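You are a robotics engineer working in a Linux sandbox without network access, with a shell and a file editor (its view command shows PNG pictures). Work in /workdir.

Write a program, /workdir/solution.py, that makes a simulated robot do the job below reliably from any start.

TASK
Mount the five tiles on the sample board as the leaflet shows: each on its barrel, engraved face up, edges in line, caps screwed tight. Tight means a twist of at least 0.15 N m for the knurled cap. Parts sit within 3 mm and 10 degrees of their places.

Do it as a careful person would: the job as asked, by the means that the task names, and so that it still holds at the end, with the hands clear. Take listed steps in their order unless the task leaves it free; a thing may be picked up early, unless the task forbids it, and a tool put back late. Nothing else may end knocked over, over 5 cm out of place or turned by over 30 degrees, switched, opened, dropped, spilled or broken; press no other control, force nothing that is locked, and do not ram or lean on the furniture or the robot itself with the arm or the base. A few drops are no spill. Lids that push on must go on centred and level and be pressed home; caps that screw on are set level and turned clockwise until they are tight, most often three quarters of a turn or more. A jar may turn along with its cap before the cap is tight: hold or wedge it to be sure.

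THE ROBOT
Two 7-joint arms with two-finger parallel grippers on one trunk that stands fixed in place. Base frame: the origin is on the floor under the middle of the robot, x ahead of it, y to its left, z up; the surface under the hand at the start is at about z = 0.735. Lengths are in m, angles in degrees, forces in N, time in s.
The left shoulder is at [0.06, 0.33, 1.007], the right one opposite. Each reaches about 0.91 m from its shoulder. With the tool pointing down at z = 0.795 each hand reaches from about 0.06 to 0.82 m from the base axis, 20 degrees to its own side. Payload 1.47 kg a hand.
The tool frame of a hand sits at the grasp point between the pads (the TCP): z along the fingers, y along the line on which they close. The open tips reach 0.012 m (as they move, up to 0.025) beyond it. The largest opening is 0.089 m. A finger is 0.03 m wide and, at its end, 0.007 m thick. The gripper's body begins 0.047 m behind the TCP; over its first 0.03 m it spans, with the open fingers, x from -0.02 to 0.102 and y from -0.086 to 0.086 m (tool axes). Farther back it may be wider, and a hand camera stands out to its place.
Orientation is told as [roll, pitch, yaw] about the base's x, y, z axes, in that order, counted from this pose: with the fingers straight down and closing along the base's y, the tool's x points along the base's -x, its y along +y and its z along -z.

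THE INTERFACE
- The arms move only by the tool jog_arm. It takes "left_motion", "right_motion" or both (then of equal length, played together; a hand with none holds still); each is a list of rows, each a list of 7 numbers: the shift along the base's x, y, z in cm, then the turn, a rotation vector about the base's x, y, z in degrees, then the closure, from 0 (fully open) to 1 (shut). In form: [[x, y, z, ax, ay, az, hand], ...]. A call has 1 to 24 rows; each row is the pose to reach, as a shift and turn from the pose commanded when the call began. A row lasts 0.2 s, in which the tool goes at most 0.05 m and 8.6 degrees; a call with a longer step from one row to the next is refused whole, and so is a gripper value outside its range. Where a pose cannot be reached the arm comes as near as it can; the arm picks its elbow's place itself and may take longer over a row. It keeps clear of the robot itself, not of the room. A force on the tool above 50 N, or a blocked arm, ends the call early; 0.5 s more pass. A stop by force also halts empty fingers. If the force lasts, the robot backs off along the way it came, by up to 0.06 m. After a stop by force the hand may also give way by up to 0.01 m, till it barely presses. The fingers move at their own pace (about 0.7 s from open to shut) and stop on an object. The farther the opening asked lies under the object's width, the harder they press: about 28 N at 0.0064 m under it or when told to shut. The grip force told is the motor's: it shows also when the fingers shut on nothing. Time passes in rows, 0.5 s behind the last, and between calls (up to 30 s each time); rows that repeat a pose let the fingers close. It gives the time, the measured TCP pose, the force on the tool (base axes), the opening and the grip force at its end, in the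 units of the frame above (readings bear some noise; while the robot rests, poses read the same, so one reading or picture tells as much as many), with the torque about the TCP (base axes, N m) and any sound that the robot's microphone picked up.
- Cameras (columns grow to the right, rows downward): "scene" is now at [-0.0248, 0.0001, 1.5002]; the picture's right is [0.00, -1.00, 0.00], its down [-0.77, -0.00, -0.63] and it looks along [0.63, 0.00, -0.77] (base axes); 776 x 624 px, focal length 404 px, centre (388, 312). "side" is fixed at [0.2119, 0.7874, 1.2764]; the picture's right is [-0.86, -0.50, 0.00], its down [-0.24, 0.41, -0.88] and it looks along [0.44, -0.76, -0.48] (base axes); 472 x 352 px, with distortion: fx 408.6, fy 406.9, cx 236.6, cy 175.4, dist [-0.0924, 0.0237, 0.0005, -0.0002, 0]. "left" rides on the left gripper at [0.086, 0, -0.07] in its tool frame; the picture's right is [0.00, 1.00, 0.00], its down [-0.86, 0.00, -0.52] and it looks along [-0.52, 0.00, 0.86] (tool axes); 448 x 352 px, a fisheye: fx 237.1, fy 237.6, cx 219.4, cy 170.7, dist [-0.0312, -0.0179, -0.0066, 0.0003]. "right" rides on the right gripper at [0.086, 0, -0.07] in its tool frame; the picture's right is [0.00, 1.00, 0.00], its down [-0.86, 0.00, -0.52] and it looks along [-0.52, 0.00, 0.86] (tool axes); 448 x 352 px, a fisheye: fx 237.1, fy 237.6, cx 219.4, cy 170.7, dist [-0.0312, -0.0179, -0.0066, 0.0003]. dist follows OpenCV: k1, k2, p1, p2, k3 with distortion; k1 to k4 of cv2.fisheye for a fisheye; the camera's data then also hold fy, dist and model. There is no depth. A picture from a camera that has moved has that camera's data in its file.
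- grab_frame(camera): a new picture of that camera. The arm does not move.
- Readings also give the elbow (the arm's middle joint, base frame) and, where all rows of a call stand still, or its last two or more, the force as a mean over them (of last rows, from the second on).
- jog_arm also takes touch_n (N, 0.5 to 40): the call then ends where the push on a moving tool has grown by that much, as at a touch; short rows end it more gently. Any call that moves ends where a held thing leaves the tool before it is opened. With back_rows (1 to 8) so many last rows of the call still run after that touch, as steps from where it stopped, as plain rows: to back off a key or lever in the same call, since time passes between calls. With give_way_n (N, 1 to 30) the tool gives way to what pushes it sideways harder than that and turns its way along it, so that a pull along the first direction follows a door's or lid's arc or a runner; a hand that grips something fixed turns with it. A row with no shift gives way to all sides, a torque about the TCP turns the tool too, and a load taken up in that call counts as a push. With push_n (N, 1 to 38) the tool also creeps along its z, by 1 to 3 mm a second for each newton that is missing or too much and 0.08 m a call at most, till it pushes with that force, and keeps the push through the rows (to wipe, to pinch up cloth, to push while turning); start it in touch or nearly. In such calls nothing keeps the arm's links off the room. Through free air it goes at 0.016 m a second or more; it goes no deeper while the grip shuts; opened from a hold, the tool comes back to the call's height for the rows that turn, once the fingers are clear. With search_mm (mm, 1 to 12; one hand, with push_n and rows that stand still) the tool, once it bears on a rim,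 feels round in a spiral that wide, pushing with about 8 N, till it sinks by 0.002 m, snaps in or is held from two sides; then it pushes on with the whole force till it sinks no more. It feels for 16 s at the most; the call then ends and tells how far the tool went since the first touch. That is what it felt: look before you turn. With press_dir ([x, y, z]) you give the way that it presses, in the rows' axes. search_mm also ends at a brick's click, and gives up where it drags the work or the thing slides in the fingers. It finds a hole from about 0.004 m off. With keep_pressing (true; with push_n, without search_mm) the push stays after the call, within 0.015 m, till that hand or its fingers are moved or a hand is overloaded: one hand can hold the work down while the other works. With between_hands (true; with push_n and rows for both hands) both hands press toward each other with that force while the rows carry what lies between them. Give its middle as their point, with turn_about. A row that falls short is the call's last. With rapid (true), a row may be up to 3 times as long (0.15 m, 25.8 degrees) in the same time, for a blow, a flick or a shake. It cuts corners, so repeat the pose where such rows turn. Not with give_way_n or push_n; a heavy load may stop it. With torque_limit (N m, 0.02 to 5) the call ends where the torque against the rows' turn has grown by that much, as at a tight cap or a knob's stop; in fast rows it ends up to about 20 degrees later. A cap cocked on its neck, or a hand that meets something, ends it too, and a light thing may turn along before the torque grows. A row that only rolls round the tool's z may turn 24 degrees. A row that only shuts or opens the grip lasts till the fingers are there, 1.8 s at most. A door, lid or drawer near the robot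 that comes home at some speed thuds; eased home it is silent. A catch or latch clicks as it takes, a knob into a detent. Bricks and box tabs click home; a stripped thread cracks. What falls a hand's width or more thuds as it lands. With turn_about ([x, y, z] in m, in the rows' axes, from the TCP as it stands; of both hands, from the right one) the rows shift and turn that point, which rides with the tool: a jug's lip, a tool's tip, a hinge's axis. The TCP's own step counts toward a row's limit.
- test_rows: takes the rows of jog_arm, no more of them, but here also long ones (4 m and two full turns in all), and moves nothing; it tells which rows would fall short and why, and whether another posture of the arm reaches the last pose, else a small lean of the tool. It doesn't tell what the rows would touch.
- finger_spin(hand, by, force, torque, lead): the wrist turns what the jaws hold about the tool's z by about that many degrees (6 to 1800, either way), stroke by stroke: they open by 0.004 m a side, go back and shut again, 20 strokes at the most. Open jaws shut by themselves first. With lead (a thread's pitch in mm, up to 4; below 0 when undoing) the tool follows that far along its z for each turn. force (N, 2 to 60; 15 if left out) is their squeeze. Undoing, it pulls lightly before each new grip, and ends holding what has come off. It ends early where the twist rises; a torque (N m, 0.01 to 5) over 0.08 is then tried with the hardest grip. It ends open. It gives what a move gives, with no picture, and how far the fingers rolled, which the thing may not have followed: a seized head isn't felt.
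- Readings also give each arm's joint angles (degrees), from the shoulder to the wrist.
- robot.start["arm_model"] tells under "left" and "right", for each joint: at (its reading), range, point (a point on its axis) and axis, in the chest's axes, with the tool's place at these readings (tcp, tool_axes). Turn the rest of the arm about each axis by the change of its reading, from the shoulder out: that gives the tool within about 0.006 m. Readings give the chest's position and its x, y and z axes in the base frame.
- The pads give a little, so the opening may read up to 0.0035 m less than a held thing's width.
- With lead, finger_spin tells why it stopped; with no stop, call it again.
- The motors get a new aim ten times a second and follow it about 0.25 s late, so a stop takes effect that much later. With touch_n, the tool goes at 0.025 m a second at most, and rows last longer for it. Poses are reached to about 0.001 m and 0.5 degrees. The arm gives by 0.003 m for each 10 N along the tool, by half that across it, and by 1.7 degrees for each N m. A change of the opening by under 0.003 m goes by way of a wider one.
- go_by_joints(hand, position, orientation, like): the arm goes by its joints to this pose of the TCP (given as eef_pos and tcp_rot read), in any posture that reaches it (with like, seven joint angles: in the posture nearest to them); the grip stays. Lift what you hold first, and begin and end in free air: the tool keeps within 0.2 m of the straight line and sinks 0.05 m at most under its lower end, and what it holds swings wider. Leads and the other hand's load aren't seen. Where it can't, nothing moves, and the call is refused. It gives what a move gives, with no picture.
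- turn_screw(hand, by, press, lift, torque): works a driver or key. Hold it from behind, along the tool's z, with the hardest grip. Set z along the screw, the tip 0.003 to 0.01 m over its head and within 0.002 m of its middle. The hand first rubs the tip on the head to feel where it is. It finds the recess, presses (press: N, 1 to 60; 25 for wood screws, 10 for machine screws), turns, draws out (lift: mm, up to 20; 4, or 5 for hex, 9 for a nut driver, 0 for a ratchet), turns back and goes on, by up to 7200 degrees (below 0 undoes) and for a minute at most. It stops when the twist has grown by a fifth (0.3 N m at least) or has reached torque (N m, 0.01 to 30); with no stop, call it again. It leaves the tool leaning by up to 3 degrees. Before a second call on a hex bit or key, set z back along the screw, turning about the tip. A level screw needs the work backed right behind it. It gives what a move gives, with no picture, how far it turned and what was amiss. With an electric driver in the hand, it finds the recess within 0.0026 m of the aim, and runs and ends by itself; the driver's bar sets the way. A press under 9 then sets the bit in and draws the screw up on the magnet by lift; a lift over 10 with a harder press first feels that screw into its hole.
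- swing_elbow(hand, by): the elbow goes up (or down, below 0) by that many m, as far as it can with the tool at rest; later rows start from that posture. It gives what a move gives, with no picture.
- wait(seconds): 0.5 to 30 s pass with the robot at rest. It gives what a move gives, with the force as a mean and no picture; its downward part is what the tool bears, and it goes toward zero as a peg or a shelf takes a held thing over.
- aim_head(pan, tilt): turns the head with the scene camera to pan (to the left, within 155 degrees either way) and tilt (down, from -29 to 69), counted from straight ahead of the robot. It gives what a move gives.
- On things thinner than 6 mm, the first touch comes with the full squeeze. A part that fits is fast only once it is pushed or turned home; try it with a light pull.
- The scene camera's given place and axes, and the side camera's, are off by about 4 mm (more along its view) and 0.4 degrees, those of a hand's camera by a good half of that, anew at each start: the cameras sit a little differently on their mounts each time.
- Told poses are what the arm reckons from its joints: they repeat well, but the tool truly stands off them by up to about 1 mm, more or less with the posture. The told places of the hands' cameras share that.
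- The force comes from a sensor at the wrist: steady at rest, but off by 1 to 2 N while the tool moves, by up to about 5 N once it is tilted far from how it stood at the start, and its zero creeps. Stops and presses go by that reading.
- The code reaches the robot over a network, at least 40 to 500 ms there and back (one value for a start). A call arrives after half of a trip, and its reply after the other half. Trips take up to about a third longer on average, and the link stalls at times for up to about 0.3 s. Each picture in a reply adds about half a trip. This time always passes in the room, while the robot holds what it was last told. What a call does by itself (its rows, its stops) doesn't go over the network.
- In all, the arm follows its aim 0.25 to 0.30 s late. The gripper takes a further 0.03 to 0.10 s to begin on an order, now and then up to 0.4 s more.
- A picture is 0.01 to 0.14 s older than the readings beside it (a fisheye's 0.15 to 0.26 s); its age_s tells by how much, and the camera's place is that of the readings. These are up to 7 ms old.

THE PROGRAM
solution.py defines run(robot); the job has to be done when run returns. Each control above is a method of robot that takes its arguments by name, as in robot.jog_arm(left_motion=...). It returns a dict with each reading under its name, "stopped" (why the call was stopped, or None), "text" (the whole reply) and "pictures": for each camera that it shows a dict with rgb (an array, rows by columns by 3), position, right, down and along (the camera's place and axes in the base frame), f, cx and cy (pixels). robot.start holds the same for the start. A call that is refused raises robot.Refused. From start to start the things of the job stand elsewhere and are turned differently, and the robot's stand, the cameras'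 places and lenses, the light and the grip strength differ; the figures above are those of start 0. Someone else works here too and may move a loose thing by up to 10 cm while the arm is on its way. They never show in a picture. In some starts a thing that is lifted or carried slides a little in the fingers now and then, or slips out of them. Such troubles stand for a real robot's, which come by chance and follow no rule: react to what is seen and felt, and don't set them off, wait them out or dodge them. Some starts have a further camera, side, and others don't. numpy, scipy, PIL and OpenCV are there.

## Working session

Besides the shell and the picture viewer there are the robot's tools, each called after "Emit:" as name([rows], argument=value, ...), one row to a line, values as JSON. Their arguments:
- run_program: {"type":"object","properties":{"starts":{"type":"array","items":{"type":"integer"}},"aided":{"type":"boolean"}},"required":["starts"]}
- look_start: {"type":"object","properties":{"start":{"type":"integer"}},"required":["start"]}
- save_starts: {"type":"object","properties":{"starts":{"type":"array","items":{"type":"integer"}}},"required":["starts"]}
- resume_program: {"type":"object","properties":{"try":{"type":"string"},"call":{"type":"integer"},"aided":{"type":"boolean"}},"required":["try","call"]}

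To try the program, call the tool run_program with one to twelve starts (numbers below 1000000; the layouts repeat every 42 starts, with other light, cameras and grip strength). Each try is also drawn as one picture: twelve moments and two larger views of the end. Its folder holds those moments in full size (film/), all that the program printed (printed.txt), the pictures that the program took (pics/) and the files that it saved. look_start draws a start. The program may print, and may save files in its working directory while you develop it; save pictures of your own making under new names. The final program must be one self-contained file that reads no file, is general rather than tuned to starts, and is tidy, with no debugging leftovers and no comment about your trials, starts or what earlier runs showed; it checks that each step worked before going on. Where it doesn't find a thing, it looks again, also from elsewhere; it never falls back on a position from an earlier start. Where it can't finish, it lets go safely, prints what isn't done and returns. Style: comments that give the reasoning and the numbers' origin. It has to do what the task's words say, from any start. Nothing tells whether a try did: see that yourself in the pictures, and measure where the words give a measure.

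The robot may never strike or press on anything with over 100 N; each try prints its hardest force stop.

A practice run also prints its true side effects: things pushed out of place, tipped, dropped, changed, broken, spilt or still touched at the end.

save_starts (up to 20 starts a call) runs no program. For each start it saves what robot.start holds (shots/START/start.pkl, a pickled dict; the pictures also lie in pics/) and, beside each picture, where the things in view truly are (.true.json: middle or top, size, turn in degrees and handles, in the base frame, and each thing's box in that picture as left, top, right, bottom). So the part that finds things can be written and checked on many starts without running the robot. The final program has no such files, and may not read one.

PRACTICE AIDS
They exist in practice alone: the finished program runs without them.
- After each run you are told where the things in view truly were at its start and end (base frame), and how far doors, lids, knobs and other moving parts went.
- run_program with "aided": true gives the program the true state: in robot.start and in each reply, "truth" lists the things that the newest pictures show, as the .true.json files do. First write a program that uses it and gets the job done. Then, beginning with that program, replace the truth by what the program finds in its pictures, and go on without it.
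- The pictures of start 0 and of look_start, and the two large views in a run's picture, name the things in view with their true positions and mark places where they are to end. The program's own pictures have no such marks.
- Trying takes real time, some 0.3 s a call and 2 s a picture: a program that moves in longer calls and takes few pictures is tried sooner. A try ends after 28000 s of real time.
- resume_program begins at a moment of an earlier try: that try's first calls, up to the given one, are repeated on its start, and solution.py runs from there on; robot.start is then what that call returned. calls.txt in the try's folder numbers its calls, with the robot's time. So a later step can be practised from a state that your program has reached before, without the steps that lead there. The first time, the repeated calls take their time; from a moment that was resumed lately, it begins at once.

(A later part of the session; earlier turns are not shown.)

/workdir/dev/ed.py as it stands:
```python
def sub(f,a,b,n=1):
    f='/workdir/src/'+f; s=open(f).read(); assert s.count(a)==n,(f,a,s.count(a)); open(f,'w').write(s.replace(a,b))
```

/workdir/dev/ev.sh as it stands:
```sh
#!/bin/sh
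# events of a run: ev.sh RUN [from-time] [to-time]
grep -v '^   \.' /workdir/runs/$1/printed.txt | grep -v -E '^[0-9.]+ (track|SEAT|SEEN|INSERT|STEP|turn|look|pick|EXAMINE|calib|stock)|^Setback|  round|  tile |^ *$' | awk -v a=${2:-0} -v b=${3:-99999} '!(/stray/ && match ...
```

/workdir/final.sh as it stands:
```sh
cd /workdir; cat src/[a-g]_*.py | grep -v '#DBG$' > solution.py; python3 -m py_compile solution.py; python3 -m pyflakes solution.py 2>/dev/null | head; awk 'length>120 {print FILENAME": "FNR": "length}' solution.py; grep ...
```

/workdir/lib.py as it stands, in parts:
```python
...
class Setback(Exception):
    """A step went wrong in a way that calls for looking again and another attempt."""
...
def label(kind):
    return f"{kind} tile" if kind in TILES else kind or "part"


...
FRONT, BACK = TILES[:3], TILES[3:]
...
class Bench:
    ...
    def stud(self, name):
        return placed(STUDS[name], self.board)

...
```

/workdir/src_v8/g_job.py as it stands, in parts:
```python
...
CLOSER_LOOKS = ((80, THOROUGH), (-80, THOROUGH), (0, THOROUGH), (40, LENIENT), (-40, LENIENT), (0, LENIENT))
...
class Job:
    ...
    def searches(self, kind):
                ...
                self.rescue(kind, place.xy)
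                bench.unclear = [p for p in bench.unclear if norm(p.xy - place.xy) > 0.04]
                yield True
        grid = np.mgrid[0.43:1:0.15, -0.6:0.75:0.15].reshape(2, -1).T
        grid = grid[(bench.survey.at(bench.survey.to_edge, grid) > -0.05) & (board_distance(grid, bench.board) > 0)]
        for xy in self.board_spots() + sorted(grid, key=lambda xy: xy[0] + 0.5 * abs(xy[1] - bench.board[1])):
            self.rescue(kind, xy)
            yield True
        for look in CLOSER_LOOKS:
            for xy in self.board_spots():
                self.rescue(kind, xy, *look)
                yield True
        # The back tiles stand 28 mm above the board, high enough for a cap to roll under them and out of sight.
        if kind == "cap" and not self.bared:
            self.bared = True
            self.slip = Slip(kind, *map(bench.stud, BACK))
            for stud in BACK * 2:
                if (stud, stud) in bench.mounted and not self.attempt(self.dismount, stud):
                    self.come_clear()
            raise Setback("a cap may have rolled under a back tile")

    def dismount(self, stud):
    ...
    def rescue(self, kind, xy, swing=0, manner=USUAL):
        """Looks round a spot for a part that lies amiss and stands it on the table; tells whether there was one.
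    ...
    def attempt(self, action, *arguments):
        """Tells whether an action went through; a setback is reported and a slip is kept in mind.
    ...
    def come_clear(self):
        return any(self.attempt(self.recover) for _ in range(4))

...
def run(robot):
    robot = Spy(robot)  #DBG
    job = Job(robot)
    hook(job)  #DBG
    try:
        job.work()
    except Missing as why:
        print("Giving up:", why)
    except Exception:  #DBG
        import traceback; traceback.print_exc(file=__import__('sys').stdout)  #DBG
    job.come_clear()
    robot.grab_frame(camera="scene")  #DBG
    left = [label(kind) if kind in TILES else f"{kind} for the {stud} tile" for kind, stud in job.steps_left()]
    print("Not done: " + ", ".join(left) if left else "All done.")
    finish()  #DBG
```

```bash
cd /workdir; for s in 350 353 354 356; do echo == $s; t=$(grep 'DROPPED' runs/029_start$s/printed.txt | cut -d' ' -f1);  W=140 sh dev/ev.sh 029_start$s $t | grep -v -E 'stray|DOWN|dragged|GAP MODE' | sed 's/\] : the.*//; s/\]  the force.*//' | head -36; done
```

```text
== 350
571.2 DROPPED red beige (((0.612, 0.026, 0.760), 90, [-0.0311 0.0091]), ((0.601, 0.120, 0.782), 0, [-0.1239 -0.0098]), ((0.581, -0.128, 0.78
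571.2 SETBACK the cap has slipped out of the fingers
604.2 DRAG cap [0.6127 0.0280] 0.750 [0.6011 0.7991 -0.0000] way [-0.0433 0.0250] touched True 35.110
604.2 SETBACK (miss) the fingers met something above the cap
683.9 GRASP right cap [0.6138 0.0274] 0.751 [0.5831 0.8124 -0.0000] swing 21.493 lean 0 width 0.022 gap -0.003
691.5   touch above 31.442
691.5 SETBACK (miss) the fingers met something beside the cap
765.8 DRAG cap [0.6134 0.0274] 0.752 [0.5656 0.8247 0.0000] way [-0.0433 0.0250] touched True 31.664
765.8 SETBACK (miss) the fingers met something above the cap
821.3 GRASP left cap [0.6138 0.0275] 0.752 [0.5978 0.8016 -0.0000] swing 81.934 lean 0 width 0.022 gap -0.003
836.1   touch above 30.433
836.1 SETBACK (miss) the fingers met something beside the cap
859.0 DRAG cap [0.6096 0.0253] 0.751 [0.5626 0.8267 -0.0000] way [-0.0354 0.0354] touched True 26.057
978.7 put down cap [0.4800 0.1250] lean 0 above 3.731 [19.80 50.40 36.20 87.30 -34.30 54.00 19.80
983.1 GRASP right red [0.6322 0.0567] 0.777 [0.0000 0.0000 1.0000] swing -8.801 lean 0 width 0.054 gap 0.014
997.2 put down red [0.4650 0.2150] lean 0 above 1.764 [33.90 61.60 33.40 65.20 -33.20 62.10 15.40
1001.8 GRASP right teal [0.6224 -0.0686] 0.777 [0.0000 0.0000 1.0000] swing -1.216 lean 0 width 0.054 gap 0.016
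1014.3 put down teal [0.5400 -0.2500] lean 0 above 2.164 [-15.70 25.70 24.70 124.30 -18.60 33.40 13.30
1016.3 SETBACK a cap may have rolled under a back tile
1049.9 GRASP left cap [0.6098 0.0243] 0.747 [0.6080 0.7940 0.0000] swing -98.364 lean 0 width 0.022 gap 0.001
1068.5 put down cap [0.4650 0.0200] lean 0 above 0.325 [-6.10 36.40 44.30 116.80 -38.40 42.10 -75.00
1076.8 GRASP left cap [0.4653 0.0222] 0.735 [0.7412 0.6713 0.0000] swing 79.376 lean -12 width 0.022 gap 0.018
1100.1 put down cap [0.4650 -0.0400] lean 62 above 0.431 [59.40 51.30 -17.30 141.10 -1.00 -72.80 15.10] 
All done.
== 353
701.1 DROPPED teal beige (((0.511, 0.252, 0.782), 0, [-0.0019 -0.0081]), ((0.508, 0.376, 0.782), 0, [0.1221 -0.0089]), ((0.513, 0.128, 0.782
701.1 SETBACK the cap has slipped out of the fingers
1098.9 put down cap [0.4800 0.0200] lean 0 above 3.342 [-7.50 48.70 54.80 106.50 -50.40 53.00 31.70
1103.1 GRASP right red [0.4751 0.1911] 0.777 [0.0000 0.0000 1.0000] swing -20.280 lean 0 width 0.054 gap 0.015
1116.4 put down red [0.5700 -0.0100] lean 0 above 2.664 [-6.20 54.70 50.00 91.80 -48.20 57.20 27.30
1126.9 GRASP left teal [0.4723 0.3153] 0.777 [0.0000 0.0000 1.0000] swing -25.446 lean 0 width 0.054 gap 0.016
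1141.2 put down teal [0.6600 0.3200] lean 0 above 2.434 [-1.10 40.30 2.30 95.40 -2.10 44.20 1.10
1143.7 SETBACK a cap may have rolled under a back tile
1186.2 GRASP left cap [0.4890 0.2837] 0.751 [0.2789 -0.5945 -0.7541] swing -58.711 lean 0 width 0.022 gap 0.004
1205.7 put down cap [0.6450 0.2150] lean 0 above 3.326 [-9.80 40.40 24.30 98.80 -21.80 45.50 13.40
1326.6 GRASP left cap [0.6523 0.2146] 0.735 [0.0000 0.0000 1.0000] swing -8.980 lean 0 width 0.022 gap 0.053
1345.0 put down cap [0.6450 0.1550] lean 0 above 1.933 [-7.00 46.50 29.80 90.80 -28.10 50.50 16.80
1378.3 GRASP left cap [0.6445 0.1560] 0.735 [0.0000 0.0000 1.0000] swing -3.424 lean 0 width 0.022 gap 0.043
1396.2 put down cap [0.6600 0.2150] lean 0 above 1.542 [-13.10 46.60 30.10 90.90 -28.30 50.20 16.50
1427.0 GRASP left cap [0.6606 0.2159] 0.735 [0.0000 0.0000 1.0000] swing -9.242 lean 0 width 0.022 gap 0.060
1444.9 put down cap [0.6750 0.2750] lean 0 above 1.542 [-17.90 47.60 29.40 88.70 -27.50 51.10 16.00
1475.9 GRASP left cap [0.6756 0.2759] 0.735 [0.0000 0.0000 1.0000] swing 5.025 lean 0 width 0.022 gap 0.058
1493.2 put down cap [0.6900 0.3350] lean 0 above 2.242 [-21.60 49.50 28.10 84.70 -26.70 52.50 15.00
1501.0 GRASP left cap [0.6900 0.3354] 0.735 [-0.0000 -0.0000 -1.0000] swing -0.490 lean -12 width 0.022 gap 0.024
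1521.3 put down cap [0.6750 0.5000] lean 62 above 5.739 [12.50 57.80 -33.10 125.10 -6.50 -59.50 31.60
1536.7 GRASP left cap [0.6649 0.5017] 0.737 [0.9623 0.2722 -0.0000] swing -0.055 lean -12 width 0.022 gap 0.068
1557.9 put down cap [0.6450 0.5600] lean 62 above 2.631 [-11.20 52.10 -12.10 126.90 -2.50 -60.50 10.80
All done.
== 354
840.1 DROPPED teal beige (((0.600, 0.205, 0.782), 0, [-0.1242 -0.0075]), ((0.601, -0.043, 0.782), 0, [0.1238 -0.0089]), ((0.600, 0.081, 0.78
840.1 SETBACK the cap has slipped out of the fingers
937.5 PARK REFUSED [0.5018 0.1306 0.9296] [-71.90 17.00 99.30 129.10 -25.70 44.00 18.70]
1160.5 put down cap [0.4650 0.1400] lean 0 above 1.925 [-8.10 20.90 31.90 132.80 -21.60 31.10 15.80
1164.1 GRASP left red [0.6348 0.1435] 0.777 [0.0000 0.0000 1.0000] swing -9.999 lean 0 width 0.054 gap 0.015
1177.6 put down red [0.6300 0.3350] lean 0 above 2.281 [-18.80 37.60 20.40 103.20 -18.10 42.50 11.80
1187.4 GRASP right teal [0.6361 0.0194] 0.777 [0.0000 0.0000 1.0000] swing 0.984 lean 0 width 0.054 gap 0.013
1201.6 put down teal [0.6300 -0.1750] lean 0 above 3.381 [-7.70 42.60 27.30 96.90 -25.60 46.70 15.80
1203.9 SETBACK a cap may have rolled under a back tile
1329.7 SETBACK the cap has slipped out of the fingers
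1354.0 GRASP left cap [0.5514 0.1484] 0.747 [0.0000 0.0000 1.0000] swing 0.276 lean 0 width 0.022 gap 0.014
1372.0 put down cap [0.4650 0.1550] lean 0 above 0.342 [-28.10 26.80 49.50 132.80 -37.20 34.80 26.90
1415.0 SEARCH sink 3.802 err [-5.21 0.68] relative [-5.20 0.74]
Giving up: practice time is up
Not done: cap for the teal tile
== 356
58.1 SETBACK the fingers did not close on the short barrel
176.5 SEARCH sink 29.303 err [-2.01 -1.10] relative [-2.21 -0.61]
267.6 put down tall barrel [0.5250 -0.0250] lean 15 above 1.954 [18.10 33.40 18.50 114.70 -26.50 19.70 19.00
348.6 SETBACK the beige tile has slipped out of the fingers
476.0 SETBACK the black tile has slipped out of the fingers
603.9 SEARCH sink 15.000 err [-0.6631 -0.1887] relative [-0.5764 -0.3782]
628.4 put down teal [0.5250 -0.1150] lean 0 above 1.964 [29.30 50.40 19.80 80.40 -19.10 52.20 10.60
769.6 SETBACK the cap has slipped out of the fingers
856.9 put down cap [0.5100 0.0350] lean 15 above 1.695 [-9.80 34.50 41.00 122.30 -54.20 23.70 38.70
894.4 SEARCH sink 4.102 err [-4.43 1.67] relative [-3.96 2.59]
998.2 TWIST red 1450 0.250
1031.4 SETBACK the right arm fell short
1040.3 put down cap [0.6600 -0.3100] lean 0 above 1.933 [-10.20 41.20 14.40 94.80 -12.90 45.70 7.90] 
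1072.3 SEARCH sink 3.699 err [0.1849 -0.1303] relative [0.1488 -0.1703]
All done.
```

```bash
cd /workdir; for x in 348 352 356; do grep -B7 'SETBACK the .* arm fell short' runs/029_start$x/printed.txt | cut -c1-170; echo; done; grep -c 'fell short' runs/027*/printed.txt | grep -v ':0'
```

```text
   . 703.0 r jog 2 {} [0.6667 -0.0912 0.8364] h0 l45.0 w0.0000 F [-0.1, -0.4, -0.1] Mz 0.02 J7 -69.4 
   . 704.7 r jog 6 {} [0.6245 -0.0586 0.8633] h19 l14.1 w0.0889 F [-0.7, 0.4, 0.2] Mz -0.02 J7 -160.0 
   . 706.0 r jog 3 {} [0.6247 -0.0593 0.8627] h19 l14.1 w0.0889 F [-0.2, -0.2, 0.0] Mz 0.01 J7 -159.9 
   . 706.9 r jog 2 {} [0.6244 -0.0588 0.8639] h19 l14.1 w0.0889 F [0.1, -0.1, 0.2] Mz 0.01 J7 -159.0 
   . 708.2 r jog 3 {} [0.6243 -0.0588 0.8635] h19 l14.1 w0.0889 F [0.0, -0.1, -0.2] Mz 0.01 J7 -158.9 
   . 709.6 r jog 2 {} [0.6226 -0.0587 0.8632] h19 l13.7 w0.0889 F [-0.2, 0.0, 0.0] Mz 0.01 J7 -158.2 
   . 711.6 r jog 3 {} [0.6233 -0.0587 0.8623] h20 l13.8 w0.0889 F [-0.1, -0.1, -0.1] Mz 0.01 J7 -158.7 
711.6 SETBACK the right arm fell short

   . 492.9 l jog 1 {} [0.4422 0.2077 0.8363] h-18 l61.5 w0.0232 F [0.8, 0.2, 1.1] Mz -0.06 J7 75.6 
   . 496.4 l jog 11 {} [0.4904 -0.0595 0.8363] h-43 l-9.7 w0.0232 F [0.6, 0.1, -0.3] Mz 0.02 J7 34.6 
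   . 497.8 l jog 3 {} [0.4904 -0.0594 0.8363] h-43 l-9.7 w0.0232 F [0.6, 0.1, -0.4] Mz 0.01 J7 34.6 
   . 498.7 l jog 2 {} [0.4904 -0.0594 0.8363] h-43 l-9.7 w0.0232 F [0.7, 0.1, -0.2] Mz 0.02 J7 34.6 
   . 500.0 l jog 3 {} [0.4904 -0.0594 0.8363] h-43 l-9.7 w0.0232 F [0.7, 0.3, -0.3] Mz 0.02 J7 34.6 
   . 500.9 l jog 2 {} [0.4904 -0.0594 0.8363] h-43 l-9.7 w0.0232 F [0.6, 0.4, -0.1] Mz 0.03 J7 34.6 
   . 502.3 l jog 3 {} [0.4904 -0.0594 0.8363] h-43 l-9.7 w0.0232 F [0.7, 0.2, -0.1] Mz 0.03 J7 34.6 
502.3 SETBACK the left arm fell short

   . 1021.3 r jog 2 {} [0.6750 -0.4888 0.8355] h-15 l-0.1 w0.0216 F [-0.4, -0.7, -0.7] Mz 0.0 J7 4.8 
   . 1025.1 r jog 15 {} [0.6251 0.1190 0.8300] h13 l0.3 w0.0216 F [-0.4, -0.4, -0.5] Mz 0.0 J7 28.3 
   . 1026.5 r jog 3 {} [0.6252 0.1189 0.8303] h13 l0.3 w0.0216 F [-0.4, -0.5, -0.4] Mz 0.0 J7 28.4 
   . 1027.6 r jog 2 {} [0.6242 0.1201 0.8301] h13 l0.3 w0.0216 F [-0.2, -0.4, -0.2] Mz 0.0 J7 28.5 
   . 1028.9 r jog 3 {} [0.6243 0.1199 0.8301] h13 l0.3 w0.0216 F [-0.2, -0.5, -0.1] Mz 0.0 J7 28.5 
   . 1030.0 r jog 2 {} [0.6236 0.1211 0.8303] h14 l0.3 w0.0216 F [-0.2, -0.5, 0.0] Mz 0.0 J7 28.4 
   . 1031.4 r jog 3 {} [0.6235 0.1212 0.8303] h14 l0.3 w0.0216 F [-0.5, -0.6, -0.1] Mz 0.0 J7 28.4 
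1031.4 SETBACK the right arm fell short

runs/027_start256/printed.txt:2
```

```bash
cd /workdir; grep DROPPED runs/029_start354/printed.txt | cut -c150-400; grep -v '^   \.' runs/029_start354/printed.txt | awk '$1+0>840' | grep -E 'stray|SETBACK|STEP|look' | cut -c1-130 | head -70
```

```text
0.0002 -0.0087]), ((0.614, 0.065, 0.783), 126, [0.0159 0.0051]))
840.1 SETBACK the cap has slipped out of the fingers
840.1 STEP (cap, teal)
860.3   stray cap score 0.272 [0.5534 0.1562 0.7571] [3.00 90.00 57.74]
876.3   stray cap score 0.260 [0.5556 -0.0058 0.7581] [-0.55 90.00 27.42]
890.0   stray cap score 0.255 [0.5524 0.1629 0.7570] [364.70 90.00 0.15]
898.2   stray cap score 0.161 [0.5546 0.2397 0.7548] [261.19 0.00 45.67]
923.2   stray cap score 0.234 [0.5528 0.1635 0.7570] [186.25 90.00 1.45]
931.5   stray cap score 0.262 [0.5537 0.1562 0.7576] [182.62 90.00 31.37]
949.6   stray cap score 0.253 [0.5556 -0.0057 0.7574] [359.37 90.00 -2.22]
963.3   stray cap score 0.250 [0.6144 0.2214 0.7796] [250.12 90.00 75.09]
975.8   stray cap score 0.212 [0.8163 -0.0831 0.7983] [362.04 72.74 3.08]
983.6   stray cap score 0.115 [0.8420 -0.2878 0.8102] [30.25 55.11 32.31]
996.3   stray cap score 0.266 [0.5531 0.1628 0.7570] [187.70 90.00 46.14]
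1004.2   stray cap score 0.282 [0.5542 0.1514 0.7619] [181.77 90.00 64.27]
1021.0   stray cap score 0.274 [0.5520 0.0169 0.7520] [181.32 53.19 40.54]
1035.1   stray cap score 0.254 [0.5530 0.1631 0.7570] [368.09 90.00 31.12]
1042.9   stray cap score 0.272 [0.5533 0.1564 0.7573] [184.37 90.00 -15.11]
1057.8   stray cap score 0.244 [0.5558 -0.0020 0.7570] [360.51 90.00 41.37]
1203.9 SETBACK a cap may have rolled under a back tile
1208.3 STEP (red, red)
1228.5   stray cap score 0.354 [0.6137 0.0661 0.7772] [353.25 0.00 53.30]
1242.5   stray cap score 0.269 [0.5535 -0.0028 0.7537] [193.10 52.57 71.90]
1255.0   stray cap score 0.257 [0.5517 0.1629 0.7571] [5.77 90.00 28.62]
1260.4 look red [0.6300 0.3350] -> (red, [0.8589 -0.2790]) ()
1280.7 STEP (teal, teal)
1289.6 look teal [0.6300 -0.1750] -> (teal, [0.7845 -0.6401]) ()
1310.4 STEP (cap, red)
1320.0 look cap [0.4650 0.1400] -> (cap, [-1.65 0.64]) ()
1329.7 SETBACK the cap has slipped out of the fingers
1334.8 STEP (cap, red)
1354.0   stray cap score 0.426 [0.5514 0.1484 0.7542] [142.09 0.00 55.82]
1379.0   stray cap score 0.250 [0.5453 0.1608 0.7573] [180.61 90.00 50.08]
1384.5 look cap [0.4650 0.1550] -> (cap, [-1.26 -0.33]) ()
1421.9 STEP (cap, teal)
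1448.2   stray cap score 0.266 [0.5471 0.1627 0.7570] [186.03 90.00 44.78]
1455.6   stray cap score 0.290 [0.5479 0.1562 0.7570] [185.82 90.00 -11.78]
1472.7   stray cap score 0.258 [0.5532 -0.0060 0.7570] [0.25 90.00 42.92]
1486.7   stray cap score 0.175 [0.5299 0.0559 0.7465] [167.86 90.00 -22.33]
1501.1   stray cap score 0.175 [0.5296 0.0898 0.7431] [144.50 90.00 51.91]
1512.7   stray cap score 0.142 [0.5225 0.2490 0.8002] [189.47 13.72 25.46]
1525.6   stray cap score 0.175 [0.5332 -0.0623 0.7481] [383.26 90.00 -76.35]
1537.5   stray cap score 0.154 [0.3741 0.4620 0.7488] [179.34 90.00 37.43]
1549.9   stray cap score 0.121 [0.3754 -0.3079 0.7466] [181.33 90.00 20.39]
1562.0   stray cap score 0.241 [0.6075 0.2229 0.7796] [249.68 90.00 56.52]
1570.1   stray cap score 0.175 [0.5370 0.6833 0.7462] [347.30 90.00 -12.77]
1582.3   stray cap score 0.142 [0.3746 -0.4477 0.7464] [362.23 90.00 20.84]
1590.7   stray cap score 0.187 [0.6822 -0.0689 0.7577] [190.30 90.00 25.17]
1601.4   stray cap score 0.192 [0.3734 0.6643 0.7452] [358.53 90.00 -17.66]
1608.5   stray cap score 0.115 [0.6825 0.5418 0.7985] [109.58 55.15 -23.31]
1617.4   stray cap score 0.177 [0.6323 0.1614 0.7895] [330.11 90.00 31.26]
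1629.9   stray cap score 0.115 [0.6894 -0.2671 0.8041] [92.33 64.85 95.78]
1638.5   stray cap score 0.189 [0.8280 0.0797 0.7488] [384.37 90.00 -28.17]
1650.7   stray cap score 0.175 [0.6847 0.6896 0.7458] [328.63 90.00 17.26]
1660.0   stray cap score 0.168 [0.8103 0.3043 0.7910] [1.66 75.81 55.60]
1672.6   stray cap score 0.115 [0.6842 -0.5001 0.8031] [333.45 66.83 30.11]
1680.3   stray cap score 0.215 [0.8146 -0.0854 0.8042] [1.74 72.99 38.89]
1692.8   stray cap score 0.100 [0.4973 0.7152 0.7489] [101.09 90.00 41.04]
1702.5   stray cap score 0.135 [0.8179 0.1665 0.7431] [0.71 90.00 49.52]
1710.3   stray cap score 0.131 [0.8211 0.3628 0.7896] [264.13 55.59 -22.80]
1725.1   stray cap score 0.112 [0.8206 -0.0070 0.7430] [181.45 90.00 0.01]
1733.2   stray cap score 0.115 [0.8410 -0.2803 0.8026] [417.64 34.55 -33.77]
1747.0   stray cap score 0.130 [0.8172 0.2944 0.7489] [180.67 90.00 28.19]
1754.8   stray cap score 0.115 [0.8263 0.6849 0.7866] [308.38 55.08 -66.71]
```

```bash
cd /workdir/dev; cat > _e.py <<'EOF'
from ed import sub
sub('g_job.py','''            for stud in BACK * 2:
                if (stud, stud) in bench.mounted and not self.attempt(self.dismount, stud):
                    self.come_clear()
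            raise Setback("a cap may have rolled under a back tile")
''','''            for stud in BACK * 2:       # each gets a second attempt if it needs one
                if (stud, stud) in bench.mounted and not self.attempt(self.dismount, stud):
                    self.come_clear()
            self.look_closer(kind, [bench.stud(stud) for stud in BACK])
            raise Setback("the back tiles were taken off in search of a cap")

    def look_closer(self, kind, spots):
        """Takes the closer looks at some spots until a stray has been found; tells whether one has."""
        return any(self.rescue(kind, xy, *look) for look in CLOSER_LOOKS for xy in spots)
''')
sub('g_job.py','''        for look in CLOSER_LOOKS:
            if self.rescue(kind, bench.stud(stud), *look):
                break
        raise Setback(f"the {label(kind)} does not go''','''        self.look_closer(kind, [bench.stud(stud)])
        raise Setback(f"the {label(kind)} does not go''')
sub('g_job.py','''    except Missing as why:
        print("Giving up:", why)
    except Exception:  #DBG
        import traceback; traceback.print_exc(file=__import__('sys').stdout)  #DBG
''','''    except Exception as why:    # a part that is gone, or an unforeseen fault; either way the hands have to come clear
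        print("Giving up:", why)
        import traceback; traceback.print_exc(file=__import__('sys').stdout)  #DBG
''')
EOF
python3 _e.py; rm _e.py; cd ..; cat src/b_fit.py; sed -n 185,290p src/c_see.py
```

```text
def find_edges(view, points, normals, reach, to_table):
    """The strongest colour step within `reach` of each outline point, across the outline.

    Returns its pixel, the direction across, whether the point is in sight, and whether it has such a step.
    """
    pixels = view.project(points)
    along = view.project(points + at_height(turned(normals, 90) * 1e-3, 0)) - pixels
    along /= norm(along)[:, None] + 1e-9
    across = turned(along, 90)
    per_mm = np.sum((view.project(points + at_height(normals * 1e-3, 0)) - pixels) * across, 1)
    across *= np.sign(per_mm)[:, None]
    # Profiles in quarter pixels, each the mean of three lines to quieten the grain.
    width = np.clip(abs(per_mm) * reach * 1e3, 1.5, 14)
    s = np.arange(-width.max() - 3, width.max() + 3, 0.25)
    lines = pixels[:, None] + s[:, None] * across[:, None]
    samples = [view.pixels(lines + k * along[:, None]) for k in (-1, 0, 1)]
    profile, usable = sum(rgb for rgb, _ in samples) / 3, samples[1][1]
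    slope = ndi.gaussian_filter1d(profile, 2.5, axis=1, order=1)
    if to_table and usable[:, 0].any():
        # From the grey board to the blue table: the gain of blue beyond what a brighter grey would bring. That is
        # blind to the board's lettering and to shadows on it.
        inside = profile[usable[:, 0], 0] + 1
        slope = 3 * (slope[..., 2] - np.median(inside[:, 2] / inside[:, 0]) * slope[..., 0])
    else:
        slope = norm(slope)
    # A step at the end of the reach counts half; a parabola through the peak places it between the samples.
    top = (slope == ndi.maximum_filter1d(slope, 3, axis=1)) & (abs(s) <= width[:, None])
    best = np.argmax(slope * top * (1 - 0.5 * (s / width[:, None]) ** 2), 1).clip(8, len(s) - 9)
    each = np.arange(len(points))
    before, peak, after = (slope[each, best + k] for k in (-1, 0, 1))
    offset = s[best] + 0.125 * (before - after) / np.minimum(before - 2 * peak + after, -1e-6)
    seen = usable[each, np.argmin(abs(s))] & usable[each, best - 8] & usable[each, best + 8]
    return pixels + offset[:, None] * across, across, seen, seen & top[each, best] & (peak > 0.5)


class Fit:
    """An outline laid onto the edges in one or more views, in rounds with ever shorter reaches.

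    The unknowns are x, y, yaw, how much the outline is grown, how much it is raised above z, and the six numbers
    of the camera's fix. `spread` tells how far each is expected to be off; with none it is held. `seen` counts
    the outline's points in sight, and `agree` is the share of these that end within 0.8 px of an edge.
    """

    def __init__(self, views, outline, pose, z, reaches, spread, board=False):
        self.outline, self.z = outline, z
        spread = np.r_[spread, np.zeros(11 - len(spread))]
        free = spread > 0
        first = np.r_[pose, np.zeros(8)]
        state = first.copy()
        step = np.zeros(free.sum())

        def misfits(step):
            state[free] = first[free] + step * spread[free]
            found = []
            for view, (pixels, across, _, good) in zip(views, edges):
                if free[5]:
                    view.correct(state[5:])
                found.append(np.sum((view.project(self.points(state)[good]) - pixels[good]) * across[good], 1))
            return np.concatenate(found)

        for reach in reaches:
            points, normals = self.points(state), turned(outline[1], state[2])
            edges = [find_edges(view, points, normals, reach, board) for view in views]
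            if board:
                # On a side that faces the camera, the top edge borders on the board's flank and not on the table.
                for view, (_, _, seen, good) in zip(views, edges):
                    away = np.sum((points - view.place)[:, :2] * normals, 1) > 0
                    seen &= away
                    good &= away
            # Misfits level off at 0.4 px for each mm of reach, so that wrong edges do not pull.
            soft = 400 * reach
            step = least_squares(lambda step: np.r_[soft * np.arctan(misfits(step) / soft), step], step).x
            off = misfits(step)
        self.pose, self.grown, self.raised, self.fix = state[:3], state[3], state[4], state[5:]
        self.seen = sum(e[2].sum() for e in edges)
        self.agree = np.sum(abs(off) < 0.8) / max(self.seen, 1)

    def points(self, state):
        return at_height(placed(self.outline[0] + state[3] * self.outline[1], state), self.z + state[4])
            if alone and self.to_edge[i] > 0.015 and in_the_open(plan.xy[i], 0.006) and all(
                    norm(p.xy - plan.xy[i]) > p.radius + 0.004 and norm(p.xy - xy) > 0.02 for p in parts):
                parts.append(Part(None, xy))
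        return parts


def engraving(view, pose, z):
    """How strongly a tile's face varies across the hexagons round its middle (lines), and along them (marks)."""
    rings = np.arange(0.35, 0.9, 0.02)[:, None, None] * TILE_OUTLINE[0]
    bright = shades(view.sample(at_height(placed(rings, pose), z))[0])[..., 0]
    fine = bright - cv2.GaussianBlur(bright, (0, 0), 1.5, sigmaY=4)
    lines = np.median(fine, 1, keepdims=True)
    return lines.std(), np.median([sector.std() for sector in np.array_split(fine - lines, 6, 1)])


def identify_tile(views, xy, yaw):
    """The tile that lies flat at about this pose, with the side that it has up; None if there is no such tile."""
    z, seen = TABLE + 0.008, tile_shades(views[-1], xy)
    # Glare on the table can make it nearly as pale as the white tile, which then is still the warmer.
    colour = tile_colour(seen) or (seen[1] > 0.1 and "white")
    if not colour:
        return None
    fit = Fit(views, TILE_OUTLINE, [*xy, yaw], z, (0.003, 0.002, 0.0012), (0.005, 0.005, 5, 0.0003, 0.001))
    # The limits lie midway between the faces: marks are up to 0.05 on a plain dark one and from 0.10 on an engraved
    # one; the faint lines of the white tile are up to 0.003 on its plain face and from 0.011 on the other.
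    lines, marks = engraving(views[-1], fit.pose, z + fit.raised)
    pale = colour in ("white", "beige")
    engraved = marks > 0.075 or (pale and lines > 0.007)
    dbg('  tile', colour, fit.pose, 'agree', fit.agree, fit.seen, 'raised', fit.raised * 1e3, 'lines', lines, 'marks', marks)  #DBG
    if fit.agree < (0.6 if engraved else 0.8):
        return None
    if engraved and pale:
        # Bright light bleaches the beige tile, so its bolder pattern has a vote beside warmth and greenness.
        colour = "beige" if np.sum([marks > 0.06, seen[1] > 0.55, seen[2] > 0.03]) >= 2 else "white"
    return Part(colour, fit.pose[:2], fit.pose[2], axis=UP if engraved else -UP)


def identify_round(views, xy):
    """The barrel or cap that stands near a spot; None if none does.

    `xy` is where the last view puts the part's top if that is 14 mm high; the other views tell the true height.
    """
    eye, standing, lying = views[-1].place, {}, 0
    shifts = np.mgrid[-3:3.1:0.75, -3:3.1:0.75, -1.5:1.6:1.5, :1, :1, :1].reshape(6, -1).T * 0.001
    attitudes = np.mgrid[-6:6.1:1.5, -6:6.1:1.5, :1, :180:15, 90:91, :1].reshape(6, -1).T * (0.001, 0.001, 0, 1, 1, 0)
    for kind in RIM:
        prism, z = Prism(kind), TABLE + HEIGHT[kind]
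        top = eye[:2] + (xy - eye[:2]) * (eye[2] - z) / (eye[2] - TABLE - 0.014)
        poses = np.r_[top, z - prism.half, 0, 0, 0] + shifts
        scores = prism.score(views, poses)
        standing[kind] = scores.max(), poses[scores.argmax(), :2]
        lying = max(lying, prism.score(views, np.r_[xy, TABLE + WIDTH[kind] / 2, 0, 0, 0] + attitudes).max())
    kind = max(standing, key=lambda k: standing[k][0])
    score, xy = standing[kind]
    fit = Fit(views, circle_outline(RIM[kind]), [*xy, 0], TABLE + HEIGHT[kind], (0.0015, 0.001),
              (0.005, 0.005, 0, 0.001, 0.001))
    xy, z = fit.pose[:2], fit.z + fit.raised
    # A cap and a short barrel are much of a size. But a cap's top is even, while a bore is dark: its brightness
    # differs from the rim's by a factor of two or more, which is 0.7 as a logarithm.
    spokes = np.arange(0.0005, 0.0056, 0.0005)[:, None, None] * direction(np.arange(0, 360, 15))
    rough = max((np.ptp(shades(rgb)[..., 0].mean(1)) for rgb, usable in
                 (view.sample(at_height(xy + spokes, z)) for view in views) if usable.all()), default=None)
    dbg('  round', xy, kind, np.array([s[0] for s in standing.values()]), 'lying', lying, 'r', (RIM[kind] + fit.grown) * 1e3, 'raised', fit.raised * 1e3, 'rough', rough)  #DBG
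    # Standing has to explain the edges better than lying does. A narrow lead is enough only with a very even top.
    if score < max(lying + 0.04, 0.35) or rough is None:
        return None
    plain = score > max(lying + 0.1, 0.5)
    if kind != "tall barrel" and rough < (0.6 if plain else 0.15):
        return Part("cap", xy)
    if not plain:
        return None
    if kind == "tall barrel":
        return Part(kind, xy)
    # With a bore in sight, a rim nearer to a cap's than to a barrel's belongs to a cap that stands on its head.
    return Part("short barrel", xy) if RIM[kind] + fit.grown > 0.0113 else Part("cap", xy, axis=-UP)


def parts_in_views(views, centre, half):
    """The parts that stand on the table round a point; they are sought in the last view and tested in all."""
    view, parts = views[-1], []

    def candidates(plan, score, apart):
        """Spots with an edge along more than half of the outline, outside the parts found so far."""
        for i in plan.peaks(score, 0.55, apart):
            if abs(plan.xy[i] - centre).max() <= half and all(p.distance(plan.xy[i]) > 0.006 for p in parts if p):
                yield i

    plan = Plan(view, centre, half + 0.035, 0.001, TABLE + 0.008)
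    score, yaw = plan.match(TILE_OUTLINE, range(0, 60, 5))
    for i in candidates(plan, score, 0.03):
        parts.append(identify_tile(views, plan.xy[i], yaw[i]))
    # In a plan at the height of caps and short barrels, the nearer top of a tall barrel shows with a radius of 13 mm.
    z = TABLE + 0.014
    plan = Plan(view, centre, half + 0.035, 0.001, z)
    score = np.max([plan.match(circle_outline(r))[0] for r in (0.0105, 0.0119, 0.013)], 0)
    for i in candidates(plan, score, 0.006):
        # Metal is warmer than the table round it; a round shadow or spot of glare is not.
        if contrast(view, plan.xy[i], (0.006, 0.007, 0.008, 0.009), (0.016, 0.018, 0.020), z, 0.75)[1] > 0.1:
            parts.append(identify_round(views, plan.xy[i]))
    return [p for p in parts if p]
```

```bash
cd /workdir; sh final.sh; cp -r src src_v9; cp solution.py final_v9.py; tail -25 solution.py; grep -n -E "open\(|pickle|truth|import " solution.py
```

```text
2049 solution.py
    def come_clear(self):
        return any(self.attempt(self.recover) for _ in range(4))

    def steps_left(self):
        return [step for step in STEPS if step not in self.bench.mounted or step not in self.checked]

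    def work(self):
        """Always takes the first step that is not done. Its attempts suffice to bring a part out of any attitude."""
        attempts = dict.fromkeys(STEPS, 15)
        while self.steps_left():
            step = self.steps_left()[0]
            attempts[step] -= 1
            if not self.attempt(self.mount, *step) and not (attempts[step] > 0 and self.come_clear()):
                return


def run(robot):
    job = Job(robot)
    try:
        job.work()
    except Exception as why:    # a part that is gone, or an unforeseen fault; either way the hands have to come clear
        print("Giving up:", why)
    job.come_clear()
    left = [label(kind) if kind in TILES else f"{kind} for the {stud} tile" for kind, stud in job.steps_left()]
    print("Not done: " + ", ".join(left) if left else "All done.")
16:import copy
17:from functools import partial
19:import cv2
20:import numpy as np
21:from scipy import ndimage as ndi
22:from scipy.optimize import least_squares
23:from scipy.spatial.transform import Rotation
530:        def in_the_open(xy, margin):
535:            colour = in_the_open(plan.xy[i], 0.015) and tile_colour(tile_shades(self.view, plan.xy[i]))
544:            if alone and self.to_edge[i] > 0.015 and in_the_open(plan.xy[i], 0.006) and all(
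```

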